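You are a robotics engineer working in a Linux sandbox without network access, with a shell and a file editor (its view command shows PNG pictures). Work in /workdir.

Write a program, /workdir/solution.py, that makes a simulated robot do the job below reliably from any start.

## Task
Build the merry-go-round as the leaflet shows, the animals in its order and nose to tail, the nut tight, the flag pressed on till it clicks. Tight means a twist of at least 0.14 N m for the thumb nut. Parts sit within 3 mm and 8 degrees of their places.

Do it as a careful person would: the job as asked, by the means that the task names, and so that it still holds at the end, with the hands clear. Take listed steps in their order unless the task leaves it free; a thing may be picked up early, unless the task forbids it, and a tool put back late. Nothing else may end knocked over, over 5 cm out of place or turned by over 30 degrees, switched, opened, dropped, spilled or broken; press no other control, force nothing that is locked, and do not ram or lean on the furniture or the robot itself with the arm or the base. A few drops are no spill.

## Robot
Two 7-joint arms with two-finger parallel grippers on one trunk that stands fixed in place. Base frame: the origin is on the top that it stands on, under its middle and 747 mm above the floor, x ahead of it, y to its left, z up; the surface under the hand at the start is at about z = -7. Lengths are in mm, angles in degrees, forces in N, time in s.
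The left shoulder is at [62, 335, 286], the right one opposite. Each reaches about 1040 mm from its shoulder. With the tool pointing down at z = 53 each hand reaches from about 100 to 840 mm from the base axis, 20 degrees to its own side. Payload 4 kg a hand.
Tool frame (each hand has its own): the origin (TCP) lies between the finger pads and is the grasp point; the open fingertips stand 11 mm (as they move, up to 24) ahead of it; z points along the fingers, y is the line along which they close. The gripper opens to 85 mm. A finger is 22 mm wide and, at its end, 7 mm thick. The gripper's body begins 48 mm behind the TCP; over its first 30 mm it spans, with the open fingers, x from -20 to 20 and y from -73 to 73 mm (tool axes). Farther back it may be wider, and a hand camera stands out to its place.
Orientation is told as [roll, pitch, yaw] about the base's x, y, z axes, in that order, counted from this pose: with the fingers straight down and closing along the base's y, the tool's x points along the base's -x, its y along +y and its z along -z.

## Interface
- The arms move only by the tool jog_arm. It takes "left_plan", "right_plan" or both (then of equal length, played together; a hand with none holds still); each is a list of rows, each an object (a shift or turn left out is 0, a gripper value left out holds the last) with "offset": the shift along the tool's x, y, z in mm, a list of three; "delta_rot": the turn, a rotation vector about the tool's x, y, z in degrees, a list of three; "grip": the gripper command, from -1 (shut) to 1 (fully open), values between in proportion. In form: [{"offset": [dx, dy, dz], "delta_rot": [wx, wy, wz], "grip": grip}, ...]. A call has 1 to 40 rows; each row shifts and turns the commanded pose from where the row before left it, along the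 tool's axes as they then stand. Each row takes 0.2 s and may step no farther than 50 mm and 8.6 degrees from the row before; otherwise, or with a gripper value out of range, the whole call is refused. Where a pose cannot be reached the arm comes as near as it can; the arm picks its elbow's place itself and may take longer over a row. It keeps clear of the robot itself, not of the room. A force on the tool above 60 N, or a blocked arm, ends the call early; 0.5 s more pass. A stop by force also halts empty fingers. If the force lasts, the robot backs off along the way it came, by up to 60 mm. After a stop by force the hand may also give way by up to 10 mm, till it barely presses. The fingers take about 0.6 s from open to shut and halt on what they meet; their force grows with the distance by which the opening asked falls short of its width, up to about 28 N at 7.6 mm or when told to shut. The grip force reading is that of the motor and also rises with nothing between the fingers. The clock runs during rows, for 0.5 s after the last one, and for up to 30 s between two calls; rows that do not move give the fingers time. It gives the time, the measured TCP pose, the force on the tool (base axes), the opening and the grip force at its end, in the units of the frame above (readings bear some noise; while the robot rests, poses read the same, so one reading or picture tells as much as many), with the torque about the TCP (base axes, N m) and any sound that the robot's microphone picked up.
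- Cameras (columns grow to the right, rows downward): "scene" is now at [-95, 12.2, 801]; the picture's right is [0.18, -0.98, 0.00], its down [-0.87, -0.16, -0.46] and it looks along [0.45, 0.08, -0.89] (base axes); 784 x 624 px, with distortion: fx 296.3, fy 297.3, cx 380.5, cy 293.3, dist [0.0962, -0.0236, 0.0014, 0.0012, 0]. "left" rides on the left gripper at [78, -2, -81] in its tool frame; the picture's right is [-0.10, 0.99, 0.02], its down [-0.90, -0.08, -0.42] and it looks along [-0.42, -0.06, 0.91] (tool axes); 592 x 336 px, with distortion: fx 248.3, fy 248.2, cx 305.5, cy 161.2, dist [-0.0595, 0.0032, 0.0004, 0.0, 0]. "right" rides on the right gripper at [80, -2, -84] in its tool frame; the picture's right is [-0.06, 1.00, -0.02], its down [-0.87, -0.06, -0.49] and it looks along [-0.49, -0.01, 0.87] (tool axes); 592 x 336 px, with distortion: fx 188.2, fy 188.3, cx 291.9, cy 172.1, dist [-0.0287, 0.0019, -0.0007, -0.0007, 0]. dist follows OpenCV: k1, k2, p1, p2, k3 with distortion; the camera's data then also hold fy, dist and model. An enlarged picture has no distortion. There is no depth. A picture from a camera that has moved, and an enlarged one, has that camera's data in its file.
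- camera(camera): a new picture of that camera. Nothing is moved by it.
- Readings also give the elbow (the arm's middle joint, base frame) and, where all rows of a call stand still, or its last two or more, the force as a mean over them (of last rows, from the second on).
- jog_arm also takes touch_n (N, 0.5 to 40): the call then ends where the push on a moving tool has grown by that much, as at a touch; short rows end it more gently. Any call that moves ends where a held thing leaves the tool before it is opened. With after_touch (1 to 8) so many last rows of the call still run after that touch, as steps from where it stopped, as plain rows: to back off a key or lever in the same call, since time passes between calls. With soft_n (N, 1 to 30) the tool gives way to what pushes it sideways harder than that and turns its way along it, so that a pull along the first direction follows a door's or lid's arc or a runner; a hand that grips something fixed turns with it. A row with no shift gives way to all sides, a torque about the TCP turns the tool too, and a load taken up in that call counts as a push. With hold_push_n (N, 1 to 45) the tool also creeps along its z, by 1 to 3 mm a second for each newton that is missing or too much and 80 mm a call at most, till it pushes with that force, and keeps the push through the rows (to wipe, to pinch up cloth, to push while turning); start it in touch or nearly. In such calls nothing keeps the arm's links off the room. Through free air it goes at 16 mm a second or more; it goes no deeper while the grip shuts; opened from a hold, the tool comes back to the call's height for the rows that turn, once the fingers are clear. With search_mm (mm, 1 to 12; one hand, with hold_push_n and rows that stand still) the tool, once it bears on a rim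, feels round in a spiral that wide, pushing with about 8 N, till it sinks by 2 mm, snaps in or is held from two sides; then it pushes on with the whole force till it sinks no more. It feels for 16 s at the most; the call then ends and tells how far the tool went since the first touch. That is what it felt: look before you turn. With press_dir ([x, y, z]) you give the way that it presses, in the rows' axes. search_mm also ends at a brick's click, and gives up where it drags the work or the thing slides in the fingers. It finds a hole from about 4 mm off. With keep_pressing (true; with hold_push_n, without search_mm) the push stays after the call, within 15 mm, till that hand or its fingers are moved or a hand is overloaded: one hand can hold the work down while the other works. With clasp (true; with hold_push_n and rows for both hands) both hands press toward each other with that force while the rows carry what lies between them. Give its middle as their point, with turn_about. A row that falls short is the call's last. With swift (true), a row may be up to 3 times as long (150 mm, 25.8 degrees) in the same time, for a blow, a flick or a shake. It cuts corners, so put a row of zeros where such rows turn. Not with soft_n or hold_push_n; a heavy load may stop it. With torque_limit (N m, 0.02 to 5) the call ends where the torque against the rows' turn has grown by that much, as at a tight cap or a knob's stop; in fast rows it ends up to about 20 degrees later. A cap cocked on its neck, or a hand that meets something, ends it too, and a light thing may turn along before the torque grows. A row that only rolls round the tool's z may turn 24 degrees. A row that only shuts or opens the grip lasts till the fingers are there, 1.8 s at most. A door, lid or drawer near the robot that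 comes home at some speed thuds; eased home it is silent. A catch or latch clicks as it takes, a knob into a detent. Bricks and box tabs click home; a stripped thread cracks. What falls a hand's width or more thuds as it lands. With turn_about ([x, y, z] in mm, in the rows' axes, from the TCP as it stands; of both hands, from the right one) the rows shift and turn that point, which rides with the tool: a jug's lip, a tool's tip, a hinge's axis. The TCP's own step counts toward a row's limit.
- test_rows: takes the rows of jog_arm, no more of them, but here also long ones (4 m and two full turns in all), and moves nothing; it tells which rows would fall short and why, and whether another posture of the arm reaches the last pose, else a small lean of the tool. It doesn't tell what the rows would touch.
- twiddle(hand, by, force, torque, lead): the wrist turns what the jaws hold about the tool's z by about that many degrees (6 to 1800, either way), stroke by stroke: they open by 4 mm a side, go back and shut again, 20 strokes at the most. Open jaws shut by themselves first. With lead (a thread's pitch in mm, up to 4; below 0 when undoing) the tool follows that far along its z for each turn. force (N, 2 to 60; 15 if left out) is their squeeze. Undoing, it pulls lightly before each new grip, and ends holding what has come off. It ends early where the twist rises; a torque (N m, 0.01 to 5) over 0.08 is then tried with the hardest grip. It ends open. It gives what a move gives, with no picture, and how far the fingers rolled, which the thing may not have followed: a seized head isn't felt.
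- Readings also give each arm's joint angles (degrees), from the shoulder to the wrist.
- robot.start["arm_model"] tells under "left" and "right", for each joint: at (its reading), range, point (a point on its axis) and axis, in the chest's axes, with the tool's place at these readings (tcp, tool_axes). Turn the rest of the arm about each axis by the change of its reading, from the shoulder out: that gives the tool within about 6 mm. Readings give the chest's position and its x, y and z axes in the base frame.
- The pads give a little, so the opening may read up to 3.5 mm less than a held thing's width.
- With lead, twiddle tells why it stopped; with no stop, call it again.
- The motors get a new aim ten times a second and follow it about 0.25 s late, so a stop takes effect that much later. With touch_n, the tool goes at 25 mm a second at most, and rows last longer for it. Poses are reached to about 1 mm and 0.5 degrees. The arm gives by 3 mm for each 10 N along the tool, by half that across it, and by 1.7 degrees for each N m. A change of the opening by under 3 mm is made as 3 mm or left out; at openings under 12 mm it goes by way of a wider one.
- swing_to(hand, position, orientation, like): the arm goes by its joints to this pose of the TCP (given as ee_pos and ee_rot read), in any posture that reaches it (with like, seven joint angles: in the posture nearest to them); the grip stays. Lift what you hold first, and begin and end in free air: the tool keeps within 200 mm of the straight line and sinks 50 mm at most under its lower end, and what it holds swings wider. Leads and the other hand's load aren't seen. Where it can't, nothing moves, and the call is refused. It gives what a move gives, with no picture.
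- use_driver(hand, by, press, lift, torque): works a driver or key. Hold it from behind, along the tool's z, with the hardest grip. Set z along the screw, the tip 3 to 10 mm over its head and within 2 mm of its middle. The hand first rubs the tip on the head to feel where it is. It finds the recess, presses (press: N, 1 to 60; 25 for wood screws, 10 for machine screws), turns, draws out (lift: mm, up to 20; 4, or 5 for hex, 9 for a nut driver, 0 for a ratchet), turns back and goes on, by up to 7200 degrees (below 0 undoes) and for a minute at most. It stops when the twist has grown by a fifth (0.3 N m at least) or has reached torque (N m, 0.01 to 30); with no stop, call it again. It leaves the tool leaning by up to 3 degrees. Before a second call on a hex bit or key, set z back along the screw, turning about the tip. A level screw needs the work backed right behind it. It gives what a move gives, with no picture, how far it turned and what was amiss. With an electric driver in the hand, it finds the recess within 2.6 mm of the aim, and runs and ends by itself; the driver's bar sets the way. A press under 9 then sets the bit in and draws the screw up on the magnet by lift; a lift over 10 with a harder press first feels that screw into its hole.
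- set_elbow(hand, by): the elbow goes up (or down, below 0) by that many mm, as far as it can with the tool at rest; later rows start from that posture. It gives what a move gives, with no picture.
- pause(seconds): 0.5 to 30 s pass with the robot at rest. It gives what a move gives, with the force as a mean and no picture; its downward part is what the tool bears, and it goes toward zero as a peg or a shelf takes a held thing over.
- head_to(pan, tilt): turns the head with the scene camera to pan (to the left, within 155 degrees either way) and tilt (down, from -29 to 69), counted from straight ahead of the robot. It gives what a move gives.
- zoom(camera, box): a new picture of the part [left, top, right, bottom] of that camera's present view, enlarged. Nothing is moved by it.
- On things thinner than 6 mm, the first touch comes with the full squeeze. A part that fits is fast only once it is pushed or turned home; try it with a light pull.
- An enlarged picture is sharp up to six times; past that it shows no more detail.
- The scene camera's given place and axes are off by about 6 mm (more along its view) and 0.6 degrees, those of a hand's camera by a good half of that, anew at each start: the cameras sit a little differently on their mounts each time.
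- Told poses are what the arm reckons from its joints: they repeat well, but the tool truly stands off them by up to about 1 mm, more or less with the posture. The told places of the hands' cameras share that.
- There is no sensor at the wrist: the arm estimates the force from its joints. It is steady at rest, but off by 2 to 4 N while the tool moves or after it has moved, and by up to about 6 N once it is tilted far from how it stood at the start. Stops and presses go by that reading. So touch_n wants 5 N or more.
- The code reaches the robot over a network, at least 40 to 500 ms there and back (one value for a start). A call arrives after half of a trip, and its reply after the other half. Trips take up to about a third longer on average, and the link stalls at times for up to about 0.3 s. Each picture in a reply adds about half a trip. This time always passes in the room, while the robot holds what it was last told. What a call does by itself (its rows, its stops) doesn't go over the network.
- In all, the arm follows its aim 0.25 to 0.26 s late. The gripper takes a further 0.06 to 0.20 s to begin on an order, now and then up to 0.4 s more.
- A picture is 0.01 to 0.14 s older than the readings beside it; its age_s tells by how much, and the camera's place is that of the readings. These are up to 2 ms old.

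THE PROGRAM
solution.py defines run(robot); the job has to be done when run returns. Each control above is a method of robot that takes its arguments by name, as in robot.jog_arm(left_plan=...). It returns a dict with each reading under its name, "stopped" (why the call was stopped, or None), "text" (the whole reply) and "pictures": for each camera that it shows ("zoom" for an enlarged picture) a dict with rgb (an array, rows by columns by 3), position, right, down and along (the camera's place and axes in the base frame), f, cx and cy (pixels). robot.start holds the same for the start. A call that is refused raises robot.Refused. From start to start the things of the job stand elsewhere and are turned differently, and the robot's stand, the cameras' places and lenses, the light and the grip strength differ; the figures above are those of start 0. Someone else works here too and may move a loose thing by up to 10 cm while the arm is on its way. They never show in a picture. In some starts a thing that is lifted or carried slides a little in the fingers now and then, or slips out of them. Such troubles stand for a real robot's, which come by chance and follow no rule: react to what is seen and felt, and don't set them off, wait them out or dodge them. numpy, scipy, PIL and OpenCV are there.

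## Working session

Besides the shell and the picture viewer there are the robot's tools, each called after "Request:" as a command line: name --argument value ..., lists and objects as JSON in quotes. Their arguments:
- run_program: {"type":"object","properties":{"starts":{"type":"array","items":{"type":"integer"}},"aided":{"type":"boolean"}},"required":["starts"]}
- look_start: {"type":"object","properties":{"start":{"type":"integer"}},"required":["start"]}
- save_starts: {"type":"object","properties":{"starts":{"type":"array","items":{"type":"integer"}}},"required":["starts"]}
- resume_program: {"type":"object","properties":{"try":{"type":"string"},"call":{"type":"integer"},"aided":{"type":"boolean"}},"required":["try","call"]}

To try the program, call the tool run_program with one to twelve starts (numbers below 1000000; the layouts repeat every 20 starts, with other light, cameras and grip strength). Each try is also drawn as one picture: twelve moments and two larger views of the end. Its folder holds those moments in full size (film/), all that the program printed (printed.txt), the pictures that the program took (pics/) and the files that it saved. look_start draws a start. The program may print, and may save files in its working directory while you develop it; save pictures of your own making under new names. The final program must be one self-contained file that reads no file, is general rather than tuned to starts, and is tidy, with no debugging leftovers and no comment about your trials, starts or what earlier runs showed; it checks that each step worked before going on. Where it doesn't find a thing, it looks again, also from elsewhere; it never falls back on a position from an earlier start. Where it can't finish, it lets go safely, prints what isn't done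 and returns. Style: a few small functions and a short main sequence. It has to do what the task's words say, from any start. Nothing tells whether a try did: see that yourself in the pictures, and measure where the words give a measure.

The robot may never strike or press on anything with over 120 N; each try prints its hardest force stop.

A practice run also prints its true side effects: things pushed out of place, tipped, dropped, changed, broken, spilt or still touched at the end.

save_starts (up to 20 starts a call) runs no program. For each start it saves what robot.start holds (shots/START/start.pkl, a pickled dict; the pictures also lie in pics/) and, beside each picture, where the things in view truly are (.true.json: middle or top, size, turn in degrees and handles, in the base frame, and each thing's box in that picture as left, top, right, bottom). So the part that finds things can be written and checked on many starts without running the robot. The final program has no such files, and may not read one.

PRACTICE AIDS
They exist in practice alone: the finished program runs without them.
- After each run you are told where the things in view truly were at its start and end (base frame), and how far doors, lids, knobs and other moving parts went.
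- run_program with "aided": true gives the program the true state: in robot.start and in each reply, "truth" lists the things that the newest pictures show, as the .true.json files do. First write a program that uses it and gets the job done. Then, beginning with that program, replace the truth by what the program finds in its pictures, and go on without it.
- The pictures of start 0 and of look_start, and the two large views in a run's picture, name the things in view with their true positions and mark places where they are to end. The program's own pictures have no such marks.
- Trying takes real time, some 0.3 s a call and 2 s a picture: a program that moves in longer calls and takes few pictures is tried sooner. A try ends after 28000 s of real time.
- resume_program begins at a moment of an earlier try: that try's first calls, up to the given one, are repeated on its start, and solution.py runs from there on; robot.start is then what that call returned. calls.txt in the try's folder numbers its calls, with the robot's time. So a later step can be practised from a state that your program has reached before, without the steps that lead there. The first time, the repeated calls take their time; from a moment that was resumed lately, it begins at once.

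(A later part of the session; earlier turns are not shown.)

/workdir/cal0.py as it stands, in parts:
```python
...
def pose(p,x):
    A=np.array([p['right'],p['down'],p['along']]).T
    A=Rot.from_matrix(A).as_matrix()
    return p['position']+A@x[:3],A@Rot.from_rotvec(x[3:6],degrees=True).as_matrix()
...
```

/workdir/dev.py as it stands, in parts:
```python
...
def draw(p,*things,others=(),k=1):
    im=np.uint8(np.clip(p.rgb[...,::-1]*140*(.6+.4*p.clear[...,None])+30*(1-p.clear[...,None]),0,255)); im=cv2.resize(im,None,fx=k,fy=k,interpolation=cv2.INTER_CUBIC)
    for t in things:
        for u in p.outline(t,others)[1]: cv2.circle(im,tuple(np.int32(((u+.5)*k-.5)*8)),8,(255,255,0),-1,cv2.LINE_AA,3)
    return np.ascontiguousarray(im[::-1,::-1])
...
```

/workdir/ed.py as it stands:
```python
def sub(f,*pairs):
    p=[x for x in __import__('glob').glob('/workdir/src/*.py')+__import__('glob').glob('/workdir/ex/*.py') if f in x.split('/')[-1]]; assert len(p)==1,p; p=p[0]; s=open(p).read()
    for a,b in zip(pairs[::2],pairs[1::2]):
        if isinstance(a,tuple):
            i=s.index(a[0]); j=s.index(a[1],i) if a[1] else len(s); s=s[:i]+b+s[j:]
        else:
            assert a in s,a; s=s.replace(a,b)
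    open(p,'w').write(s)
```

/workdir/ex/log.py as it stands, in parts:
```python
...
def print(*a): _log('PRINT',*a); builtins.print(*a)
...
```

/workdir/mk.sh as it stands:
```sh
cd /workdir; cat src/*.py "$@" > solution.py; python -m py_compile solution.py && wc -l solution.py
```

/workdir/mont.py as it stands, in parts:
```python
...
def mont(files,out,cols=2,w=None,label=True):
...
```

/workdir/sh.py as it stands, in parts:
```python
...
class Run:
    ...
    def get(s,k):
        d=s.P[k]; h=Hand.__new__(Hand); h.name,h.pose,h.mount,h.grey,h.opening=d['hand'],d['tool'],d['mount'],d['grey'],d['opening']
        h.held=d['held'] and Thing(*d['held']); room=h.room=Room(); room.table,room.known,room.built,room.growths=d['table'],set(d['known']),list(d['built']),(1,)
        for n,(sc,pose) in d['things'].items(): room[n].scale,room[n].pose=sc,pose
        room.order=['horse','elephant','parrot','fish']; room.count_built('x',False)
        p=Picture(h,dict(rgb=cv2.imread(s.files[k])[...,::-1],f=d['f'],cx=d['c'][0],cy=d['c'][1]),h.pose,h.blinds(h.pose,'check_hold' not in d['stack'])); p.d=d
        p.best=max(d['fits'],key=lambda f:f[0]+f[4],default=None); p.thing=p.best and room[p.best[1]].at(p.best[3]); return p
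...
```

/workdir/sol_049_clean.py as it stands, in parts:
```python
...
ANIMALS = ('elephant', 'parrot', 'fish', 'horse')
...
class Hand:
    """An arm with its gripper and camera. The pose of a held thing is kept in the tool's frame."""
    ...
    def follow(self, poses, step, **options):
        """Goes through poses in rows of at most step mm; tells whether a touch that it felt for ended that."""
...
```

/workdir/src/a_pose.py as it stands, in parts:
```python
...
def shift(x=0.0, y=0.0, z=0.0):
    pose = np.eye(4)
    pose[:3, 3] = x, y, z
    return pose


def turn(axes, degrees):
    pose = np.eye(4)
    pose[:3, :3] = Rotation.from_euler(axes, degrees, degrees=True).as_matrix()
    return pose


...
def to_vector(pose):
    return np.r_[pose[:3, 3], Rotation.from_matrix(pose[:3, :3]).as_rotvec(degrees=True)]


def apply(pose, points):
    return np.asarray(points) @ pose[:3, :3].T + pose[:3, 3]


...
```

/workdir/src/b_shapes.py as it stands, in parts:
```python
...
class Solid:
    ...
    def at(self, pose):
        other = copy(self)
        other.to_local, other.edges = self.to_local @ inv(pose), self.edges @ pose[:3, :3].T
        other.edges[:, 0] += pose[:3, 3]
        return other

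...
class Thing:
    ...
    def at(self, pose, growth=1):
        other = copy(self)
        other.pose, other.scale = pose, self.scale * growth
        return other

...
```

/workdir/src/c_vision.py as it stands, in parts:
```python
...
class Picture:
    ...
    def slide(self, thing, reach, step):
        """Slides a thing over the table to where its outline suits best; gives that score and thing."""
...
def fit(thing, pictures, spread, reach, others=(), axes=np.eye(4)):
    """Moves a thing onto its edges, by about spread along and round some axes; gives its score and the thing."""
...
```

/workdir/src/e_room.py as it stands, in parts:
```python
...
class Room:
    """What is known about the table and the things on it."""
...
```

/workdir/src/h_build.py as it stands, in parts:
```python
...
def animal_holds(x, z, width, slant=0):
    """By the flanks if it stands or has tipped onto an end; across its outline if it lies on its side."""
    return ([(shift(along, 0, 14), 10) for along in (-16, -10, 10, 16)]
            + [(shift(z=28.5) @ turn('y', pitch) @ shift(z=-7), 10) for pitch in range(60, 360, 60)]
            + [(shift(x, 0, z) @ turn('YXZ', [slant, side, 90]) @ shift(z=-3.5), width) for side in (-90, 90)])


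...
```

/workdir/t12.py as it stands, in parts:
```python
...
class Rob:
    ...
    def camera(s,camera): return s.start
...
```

Request:
resume_program --try "051_start74" --call 572 --aided true

```text
start 74: the program ran to its end; ended at 1219 s after 11 calls; force stops 0; side effects: the hand isn't clear of mgr base; picture: runs/052_start74/film.png
truly, at the start (base frame, mm): merry-go-round base middle [244.0, 65.0, 67.0], turned -58.0 degrees; round deck middle [225.0, 473.0, 12.0], turned -134.0 degrees; cone roof middle [256.0, 244.0, 14.0], turned -146.0 degrees; wooden horse middle [323.0, -223.0, 24.0], turned -178.0 degrees; wooden elephant middle [327.0, -289.0, 22.0], turned 2.0 degrees; wooden parrot middle [318.0, -90.0, 23.0], turned 2.0 degrees; wooden fish middle [321.0, -157.0, 23.0], turned 4.0 degrees; brass collar middle [142.0, -197.0, -5.0], turned -30.0 degrees; wooden column middle [232.0, -136.0, 24.0], turned -117.0 degrees; thumb nut middle [145.0, -114.0, -3.0], turned -134.0 degrees; wooden flag middle [416.0, -222.0, 1.0], turned -163.0 degrees; leaflet middle [506.0, 65.0, 123.0], turned -78.0 degrees; printed napkin middle [552.0, -340.0, 23.0], its own corners [[588.0, -315.0, -2.0], [572.0, -412.0, 4.0], [470.0, -295.0, 35.0], [543.0, -256.0, -9.0]], 18% lying open; plywood rack middle [284.0, -191.0, -3.0], turned -88.0 degrees
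truly, at the end (base frame, mm): merry-go-round base middle [244.0, 65.0, 67.0], turned -58.0 degrees; round deck middle [244.0, 65.0, 32.0], turned -179.0 degrees; cone roof middle [256.0, 244.0, 14.0], turned -146.0 degrees; wooden horse middle [291.0, 66.0, 49.0], turned 91.0 degrees; wooden elephant middle [241.0, 112.0, 46.0], turned -178.0 degrees; wooden parrot middle [196.0, 65.0, 48.0], turned -89.0 degrees; wooden fish middle [244.0, 18.0, 48.0], turned 1.0 degrees; wooden column middle [245.0, 65.0, 66.0], turned -133.0 degrees; thumb nut middle [145.0, -114.0, -3.0], turned -134.0 degrees; wooden flag middle [416.0, -222.0, 1.0], turned -163.0 degrees; leaflet middle [506.0, 65.0, 123.0], turned -78.0 degrees; plywood rack middle [284.0, -191.0, -3.0], turned -88.0 degrees; plywood board middle [253.0, 335.0, -6.0], turned -85.0 degrees; yellow t-shirt middle [498.0, 466.0, 26.0], its own corners (two of the hem, then the upper outer ends) [[577.0, 475.0, -4.0], [505.0, 463.0, -5.0], [444.0, 562.0, -5.0], [557.0, 393.0, -5.0]], the middle of its top edge [413.0, 485.0, -1.0], 20% lying open; plastic tub middle [501.0, 476.0, 33.0], turned -87.0 degrees
start [251.5  62.3 168.7] 20.8 {'base': ([244.0, 65.0, 67.0], -58.0, 0), 'deck': ([244.0, 65.0, 32.0], -179.0, 0), 'parrot': ([196.0, 66.0, 48.0], -90.0, 0), 'column': ([245.0, 65.0, 139.0], -118.0, 1)}
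search [251.7  60.6 117.5] 19.1 {'base': ([244.0, 65.0, 67.0], -58.0, 0), 'deck': ([244.0, 65.0, 32.0], -179.0, 0), 'parrot': ([196.0, 66.0, 48.0], -90.0, 0), 'column': ([244.0, 65.0, 89.0], -133.0, 2)}
feel [251.9  60.2  95.3] 19.1 {'base': ([244.0, 65.0, 67.0], -58.0, 0), 'deck': ([244.0, 65.0, 32.0], -179.0, 0), 'parrot': ([196.0, 65.0, 48.0], -89.0, 0), 'column': ([244.0, 65.0, 67.0], -133.0, 2)}
open [251.8  60.3  95.2] 34.4 {'base': ([244.0, 65.0, 67.0], -58.0, 0), 'deck': ([244.0, 65.0, 32.0], -179.0, 0), 'parrot': ([196.0, 65.0, 48.0], -89.0, 0), 'column': ([245.0, 65.0, 66.0], -133.0, 0)}
back [270.3  52.4 124. ] 34.4 {'base': ([244.0, 65.0, 67.0], -58.0, 0), 'deck': ([244.0, 65.0, 32.0], -179.0, 0), 'parrot': ([196.0, 65.0, 48.0], -89.0, 0), 'column': ([245.0, 65.0, 66.0], -133.0, 0)}
```

```bash
cd /workdir; bash mk.sh; python sh.py 4 51:74 177 179 190 192 194 199 209 214 257 279 281 283; awk '$1>2398' /tmp/l74 | grep "pick\|lower\|PRINT\|locate parrot\|check_hold" | cut -c1-100 | awk '/check_hold|lower/{if(++n>2)next} /pick/{n=0} 1' | head -30; grep -n "parrot" src/b_shapes.py; sed -n 95,143p src/b_shapes.py
```

```text
1589 solution.py
2413 lower parrot False (-88, 40) short 9.8
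2422 check_hold p291 own0.24 both0.26>0.31/1/18 fix0.79[-0.5 0.1 0.1] d[0 0 0 0 -0 0] [324.5 -289.3 
2642 PRINT Trying again: the parrot does not go home.
2720 locate parrot p350 0.82 [254.9 -122.9 9.6] y4 t90.9
2804 locate parrot p360 0.82 [254.2 -122.8 8.5] y5 t90.0
2827 pick parrot (130, 30) w17.2 [-1.6 -3 28.1]
2847 check_hold p363 own0.35 both0.31>0.40/1/18 fix0.78[-0.8 0.2 0.2] d[-0 0 0 -0 0 -0] [324.8 -290.
2863 lower parrot False (91, -61) short 9.4
2960 PRINT Trying again: the parrot slipped out of the fingers.
3007 locate parrot p394 0.81 [319 -346.2 2.3] y-63 t82.9
3096 locate parrot p404 0.88 [318.7 -346.8 2.2] y-62 t83.3
3120 pick parrot (65, 0) w17.2 [-11.6 -2.1 19.7]
3130 check_hold p407 own0.34 both0.20>0.27/2/18 fix0.77[-1 -1.4 -0.3] d[0 0 0 0 0 0] [277 -92.6 38.2
3147 lower parrot True (126, -7) short 1.8
3190 locate parrot p416 0.86 [277 -88.1 8.7] y-9 t89.6
3268 locate parrot p426 0.82 [277.1 -88.5 8.6] y-10 t90.0
3305 pick parrot (-64, -43) w16.8 [0.2 2.8 31.5]
3307 PRINT Trying again: the parrot slipped out of the fingers.
3377 locate parrot p436 0.82 [270.1 -84.2 9] y-34 t90.7
3459 locate parrot p446 0.84 [270.4 -83.9 9.1] y-34 t89.6
3479 pick parrot (-88, 14) w17.2 [14.9 3 20.1]
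3491 check_hold p450 own0.35 both0.33>0.35/1/18 fix0.78[-2.1 -1.4 -0.8] d[0 0 0 0 0 -0] [279 -125 38
3508 lower parrot True (126, 14) short 0.4
3562 locate parrot p460 0.83 [276.2 -124.2 8.6] y172 t90.9
124:    'parrot': animal((0, 28.3, 8.9, 4.5, 35), (15, 44.3), 4, 21, 7.5, 23.3, 11.5, 26.6, 14.2, 30.8,
134:ANIMALS = ('elephant', 'parrot', 'fish', 'horse')
148:    'parrot': (128, 13, (0, 0, 30)), 'fish': (22, 13, (0, 0, 30)), 'rack': (36, 110, (0, 0, 14)),


def block(length, width, height, top):
    return slab(rectangle(-length / 2, length / 2, -width / 2, width / 2), height).at(top)


SHEET = shift(z=9) @ turn('xz', [-31, -90])  # the leaflet leans back
DECK_SLOTS = [turn('z', 90 * k) @ shift(50, 0, 10) @ turn('z', 90) for k in range(4)]
RACK_SLOTS = [shift(40, y, 14) for y in (-105, -35, 35, 105)]
SHAPES = {
    'base': [Solid(pairs(0, 0, 77.6, 0, 77.6, 15.2, 77.2, 16, 76.2, 16.8, 68, 20, 4, 20, 4, 140, 3, 142,
                         3, 158.5, 1.5, 161, 0, 161))],
    'collar': ring(13, 10, 4.5),
    'deck': [Solid(pairs(4.4, 0, 71.9, 0, 71.9, 10, 15, 10, 15, 28, 4.4, 28))]
            + [block(15, 11, 9, slot) for slot in DECK_SLOTS],
    'column': ring(11, 44, 4.5, [6, 9, 20, 23, 34, 37]),
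    'roof': [Solid(np.r_[4.4, 75, np.interp([75, 72, 66, 48, 45, 28, 24, 15], [15, 75], [15 + 20j, 75 + 4j]),
                         15 + 32j, 4.4 + 32j])],
    'nut': ring(14, 13, 4.3),
    'flag': [Solid(pairs(3, 0, 9, 0, 9, 15, 1.8, 18.5, 1.8, 46, 0, 46, 0, 13, 3, 13)),
             Solid(pairs(1, 30, 21, 38, 1, 46), 2)],
    'horse': animal((-3, 30.4, 6, 4), (17, 43.3), 4, 20.3, 9.2, 22, 17.8, 11.1, 21.6, 12.8, 13.2, 25.6,
                    17.5, 38.7, 24, 36, 25.5, 39.9, 16.6, 48.2, 14.8, 48.2, 13, 52, 12, 47.5, 6.4, 34.4,
                    -3, 35.6, -10, 34.6, -15, 31.7, -24.6, 28.7, -23.6, 22.6, -17.2, 26.6, -16.8, 24.6,
                    -21.5, 12.5, -18, 10.7, -10, 21.3, -4, 20.2),
    'elephant': animal((-6.1, 34.6, 7.9, 7), (16.9, 38.4), 4, 20, 5, 20, 5.8, 10, 12.8, 10, 12.9, 26.8,
                       18.6, 28.2, 22, 16.8, 25.7, 17.6, 22.8, 36, 21.6, 41, 17.8, 45.4, 13, 47, 8.5, 45.6,
                       4.3, 42.2, -3.5, 44, -11, 42.7, -16, 40, -19.6, 35.8, -20.8, 31, -19.6, 26.3,
                       -17.8, 23.6, -16.8, 10.2, -9.9, 10.2, -9, 19, -4, 18),
    'parrot': animal((0, 28.3, 8.9, 4.5, 35), (15, 44.3), 4, 21, 7.5, 23.3, 11.5, 26.6, 14.2, 30.8,
                     15.2, 35.6, 19, 38.5, 23.7, 37.9, 23.7, 43.7, 19.3, 46.3, 17, 49.2, 13, 50.3, 9, 49.1,
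                     6, 45.6, 5.5, 40.4, 0, 39.3, -5, 36.3, -9.3, 30, -11.3, 24.1, -25.4, 15, -23.7, 10.2,
                     -9, 18.3, -4, 19),
    'fish': animal((2, 30.2, 6.9, 4.1, -15), (17, 33.2), 4, 20.6, 12, 21.5, 18.3, 23.8, 22.4, 27.4,
                   23.9, 31.5, 22.4, 35.8, 18.3, 39.3, 12, 41.6, 8, 42.2, -2.9, 49.4, -3.9, 41, -8.4, 39.3,
                   -13.4, 34.4, -24.7, 43.4, -22, 32, -24.7, 20.3, -13.4, 29, -12.4, 27.4, -8.4, 24, -4, 22.3),
    'rack': [block(150, 280, 14, shift(z=14))],
    'leaflet': [Solid(rectangle(-210, 210, 0, 297), 2, [rectangle(-200, 200, 10, 266), oval(121, 48, 32, 32)]).at(SHEET)],
}
ANIMALS = ('elephant', 'parrot', 'fish', 'horse')
RINGS = ('collar', 'column', 'nut')

# How things may lie: their tilt, and their spin round their own upright.
FALLEN = {name: [(90, 0)] for name in RINGS}
FALLEN['flag'] = [(96, 76), (96, 128), (96, 180), (96, -128), (96, -76), (73, 80), (73, -80)]
FALLEN.update({name: [(90, 90), (90, -90), *product(tips, [0])] for name, tips in zip(ANIMALS, (
    (54, 98, -79, -169), (72, -48, -133), (69, 154, -58, -90), (56, 81, -56, -78, -148)))})

# The patch of colour that gives a thing away: its hue (None for white), its radius and its place.
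```

View /workdir/v/a.png

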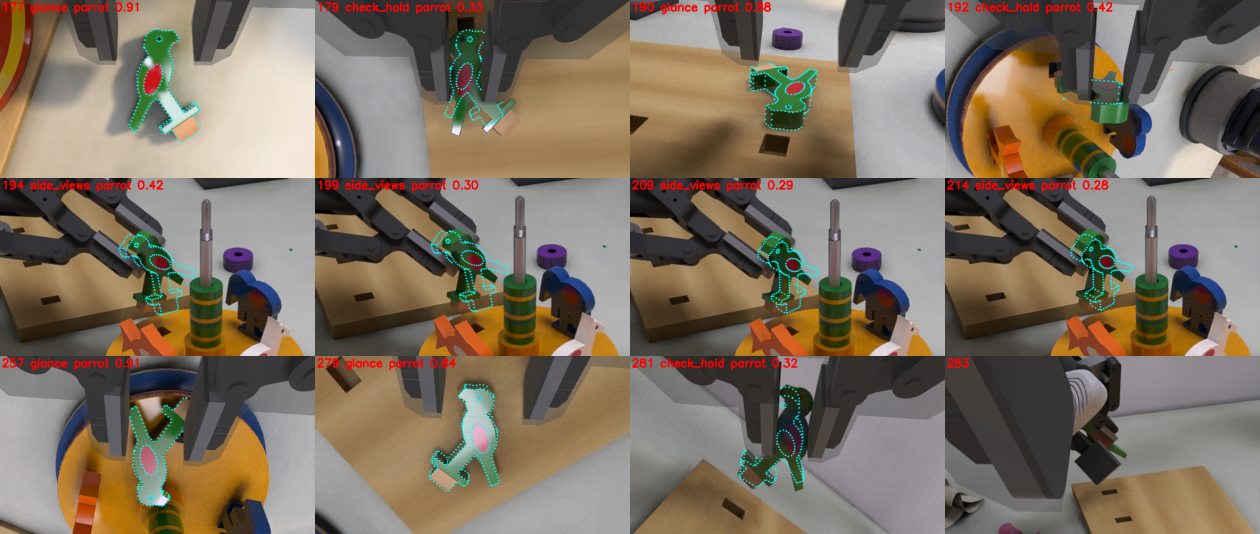

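```bash
cd /workdir && cat > t66.py <<'E'
from sh import *
r=Run(51,74); ims=[]
for k in 179,192,281,363,407,450:
    p=r.get(k); h=p.hand; held=h.held.at(h.pose@h.held.pose); c=held.box.mean(0)*held.scale
    G=[held.at(held.pose@shift(*c)@shift(x,0,z)@turn('y',a)@shift(*-c)) for x,z,a in product(range(-9,10,2),range(-9,10,2),range(-30,31,5))]
    G.sort(key=lambda g:p.slide(g,0,2)[0]); s,t=max((fit(g,[p],(1.5,.5,1.5,1,3,1),2,[],held.pose) for g in G[-8:]),key=itemgetter(0))
    T=inv(t.pose)@h.pose; T0=inv(held.pose)@h.pose; f=lambda T:(apply(T,[0,0,20])/t.scale,round(np.degrees(np.arctan(T[0,1]/-T[2,1]))))
    print(k,round(s,2),to_vector(shift(*-c)@inv(held.pose)@t.pose@shift(*c)),f(T0),f(T)); ims.append(draw(p,t))
mont(ims,'v/a.png',3,420)
E
OMP_NUM_THREADS=1 python t66.py; grep -n "def animal" -A10 src/b_shapes.py
```

```text
179 0.89 [  0.26  -0.07  -1.5   -0.79 -11.35   0.24] (array([-1.25, -7.23, 26.73]), 55) (array([-0.04, -7.26, 28.2 ]), 44)
192 0.8 [ -0.01  -0.34  -2.58  -0.84 -14.21  -0.35] (array([ 0.83, -7.85, 28.34]), 55) (array([ 3.38, -7.62, 30.2 ]), 41)
281 0.87 [  0.36   0.08  -1.34   0.62 -10.02  -0.71] (array([ 1.51,  7.99, 28.69]), 55) (array([ 2.65,  8.04, 29.54]), 45)
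363 0.83 [  1.27  -0.11  -1.3   -1.37 -12.34   0.94] (array([-0.22,  6.58, 27.03]), 55) (array([ 0.23,  6.5 , 28.52]), 43)
407 0.8 [  0.71   0.39  -3.6    2.08 -11.01  -0.88] (array([ 4.33,  1.17, 31.89]), 55) (array([ 6.35,  1.37, 34.52]), 44)
450 0.76 [  0.94   0.42   0.15  -0.15 -10.13   0.29] (array([ 5.24,  3.79, 34.92]), 55) (array([ 6.68,  3.27, 33.66]), 45)
87:def animal(saddle, eye, *body):
88-    foot = pairs(-4, 4, -12, 4, -12, 0, -7, 0, -7, -9, 7, -9, 7, 0, 12, 0, 12, 4, 4, 4)
89-    return [Solid(np.r_[foot, pairs(*body)], 10, [oval(*saddle), oval(*eye, 1.5, 1.5)[::2]])]
90-
91-
92-def slab(outline, height):
93-    """An outline in the x-y plane, drawn out downwards."""
94-    return Solid(outline, height).at(shift(z=-height / 2) @ turn('x', -90))
95-
96-
97-def block(length, width, height, top):
```

View /workdir/v/a.png

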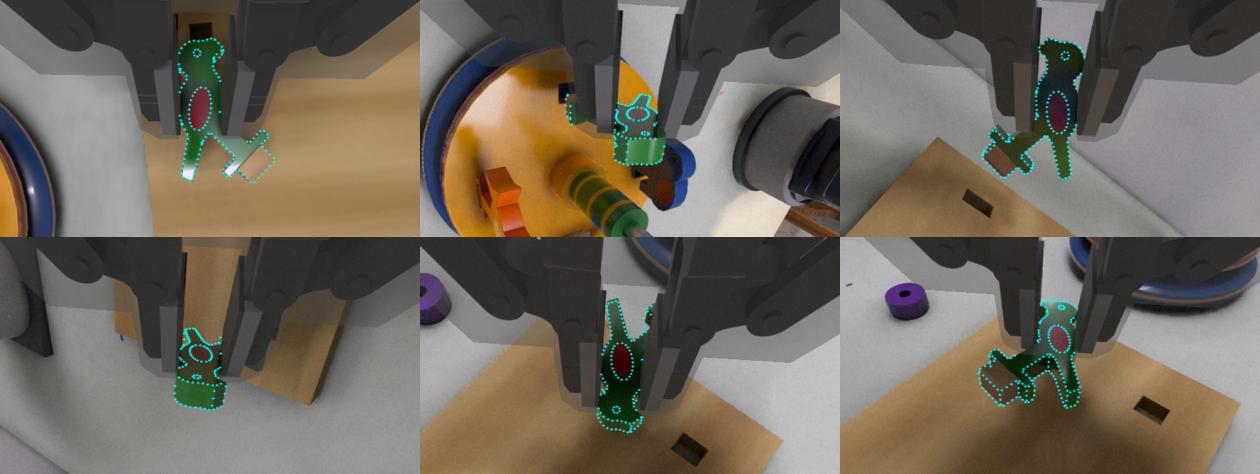

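```bash
cd /workdir && python - <<'E'
from ed import sub
sub('h_build', "animal_holds(3.2, 31.4, 19, 35)", "animal_holds(4.3, 32.3, 19, 46)",
'''range(-22, 9, 2), range(-24, 25, 6))]
''','''range(-22, 9, 2), range(-24, 25, 6))]
    if held.name in ANIMALS:  # jaws that shut on its outline may turn it in its own plane
        slid += [held.at(held.pose @ shift(x, 0, 30 + z) @ turn('y', swing) @ shift(z=-30))
                 for x, z, swing in product((-3, 0, 3), (-3, 0, 3), range(-21, 22, 6))]
''')
E
cat > ex/probe.py <<'E'

def run(robot):
    room = Room()
    L, R = Hand(robot, room, 'left'), Hand(robot, room, 'right')
    def show(tag, r=None):
        r = robot.camera(camera='right'); T = {t['name'].split()[-1]: t for t in r['truth']}
        print(tag, R.pose[:3, 3].round(1), {n: (T[n]['centre'], T[n]['yaw'], T[n]['tilt']) for n in ('rack', 'parrot') if n in T})
    show('start')
    R.follow([shift(z=22) @ R.pose], 12); show('up')
    for axis, a in ('z', 6), ('x', 4), ('y', 4), ('z', 12):
        P = R.pose; tab = shift(396, -299, 28)
        R.follow([tab @ turn(axis, s * a) @ inv(tab) @ P for s in (1, -1, 1, -1, 0)], 12); show(axis)
E
bash mk.sh ex/probe.py
```

```text
1604 solution.py
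```

Request:
resume_program --try "051_start72" --call 566 --aided true

```text
start 72: the program ran to its end; ended at 1386 s after 13 calls; force stops 0; side effects: mgr parrot is still touched; picture: runs/053_start72/film.png
truly, at the start (base frame, mm): merry-go-round base middle [280.0, 71.0, 81.0], turned -86.0 degrees; round deck middle [349.0, 458.0, 17.0], turned 91.0 degrees; cone roof middle [341.0, 264.0, 20.0], turned 111.0 degrees; wooden horse middle [392.0, -224.0, 33.0], turned -175.0 degrees; wooden elephant middle [387.0, -74.0, 30.0], turned -179.0 degrees; wooden parrot middle [396.0, -299.0, 32.0], turned 175.0 degrees; wooden fish middle [392.0, -149.0, 32.0], turned -179.0 degrees; brass collar middle [419.0, -119.0, 15.0], turned 6.0 degrees; wooden column middle [304.0, -134.0, 33.0], turned -131.0 degrees; thumb nut middle [366.0, -358.0, 2.0], turned -174.0 degrees; wooden flag middle [431.0, -67.0, 9.0], turned -99.0 degrees; leaflet middle [574.0, 78.0, 127.0], turned -89.0 degrees; plywood rack middle [350.0, -187.0, 2.0], turned -89.0 degrees; plywood board middle [361.0, 357.0, -1.0], turned -86.0 degrees; yellow t-shirt middle [578.0, 478.0, 31.0], its own corners (two of the hem, then the upper outer ends) [[657.0, 485.0, 0.0], [585.0, 475.0, 0.0], [527.0, 576.0, 0.0], [634.0, 403.0, 0.0]], the middle of its top edge [494.0, 500.0, 4.0], 20% lying open; printed napkin middle [606.0, -329.0, 27.0], its own corners [[643.0, -305.0, 2.0], [623.0, -402.0, 8.0], [525.0, -281.0, 39.0], [599.0, -245.0, -5.0]], 18% lying open
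truly, at the end (base frame, mm): merry-go-round base middle [281.0, 69.0, 81.0], turned -87.0 degrees; round deck middle [281.0, 69.0, 42.0], turned -30.0 degrees; cone roof middle [341.0, 264.0, 20.0], turned 111.0 degrees; wooden horse middle [255.0, 23.0, 61.0], turned -29.0 degrees; wooden elephant middle [329.0, 45.0, 58.0], turned 60.0 degrees; wooden parrot middle [396.0, -299.0, 54.0], turned 174.0 degrees; wooden fish middle [392.0, -151.0, 32.0], turned -179.0 degrees; wooden column middle [304.0, -132.0, 33.0], turned -131.0 degrees; thumb nut middle [366.0, -358.0, 2.0], turned -174.0 degrees; wooden flag middle [430.0, -68.0, 10.0], turned -100.0 degrees; plywood rack middle [350.0, -189.0, 2.0], turned -89.0 degrees; printed napkin middle [606.0, -329.0, 27.0], its own corners [[643.0, -305.0, 2.0], [623.0, -402.0, 8.0], [525.0, -281.0, 39.0], [599.0, -245.0, -5.0]], 18% lying open; plywood board middle [361.0, 357.0, -1.0], turned -86.0 degrees; yellow t-shirt middle [578.0, 478.0, 31.0], its own corners (two of the hem, then the upper outer ends) [[657.0, 485.0, 0.0], [585.0, 475.0, 0.0], [527.0, 576.0, 0.0], [634.0, 403.0, 0.0]], the middle of its top edge [494.0, 500.0, 4.0], 20% lying open; plastic tub middle [581.0, 488.0, 41.0], turned -89.0 degrees; leaflet middle [574.0, 78.0, 127.0], turned -89.0 degrees
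start [ 409.3 -301.3   51.2] {'rack': ([349.0, -187.0, 2.0], -89.0, 0), 'parrot': ([395.0, -300.0, 32.0], 174.0, 1)}
up [ 409.8 -301.    73.5] {'rack': ([350.0, -188.0, 14.0], -89.0, 4), 'parrot': ([396.0, -299.0, 54.0], 174.0, 1)}
z [ 410.2 -301.2   73.7] {'rack': ([350.0, -189.0, 2.0], -89.0, 0), 'parrot': ([396.0, -299.0, 54.0], 174.0, 1)}
x [ 409.7 -300.7   73.5] {'rack': ([350.0, -189.0, 2.0], -89.0, 0), 'parrot': ([396.0, -299.0, 54.0], 174.0, 1)}
y [ 409.1 -301.1   72.6] {'rack': ([350.0, -189.0, 2.0], -89.0, 0), 'parrot': ([395.0, -300.0, 54.0], 174.0, 0)}
z [ 410.2 -300.5   72.6] {'rack': ([350.0, -189.0, 2.0], -89.0, 0), 'parrot': ([396.0, -299.0, 54.0], 174.0, 1)}
```

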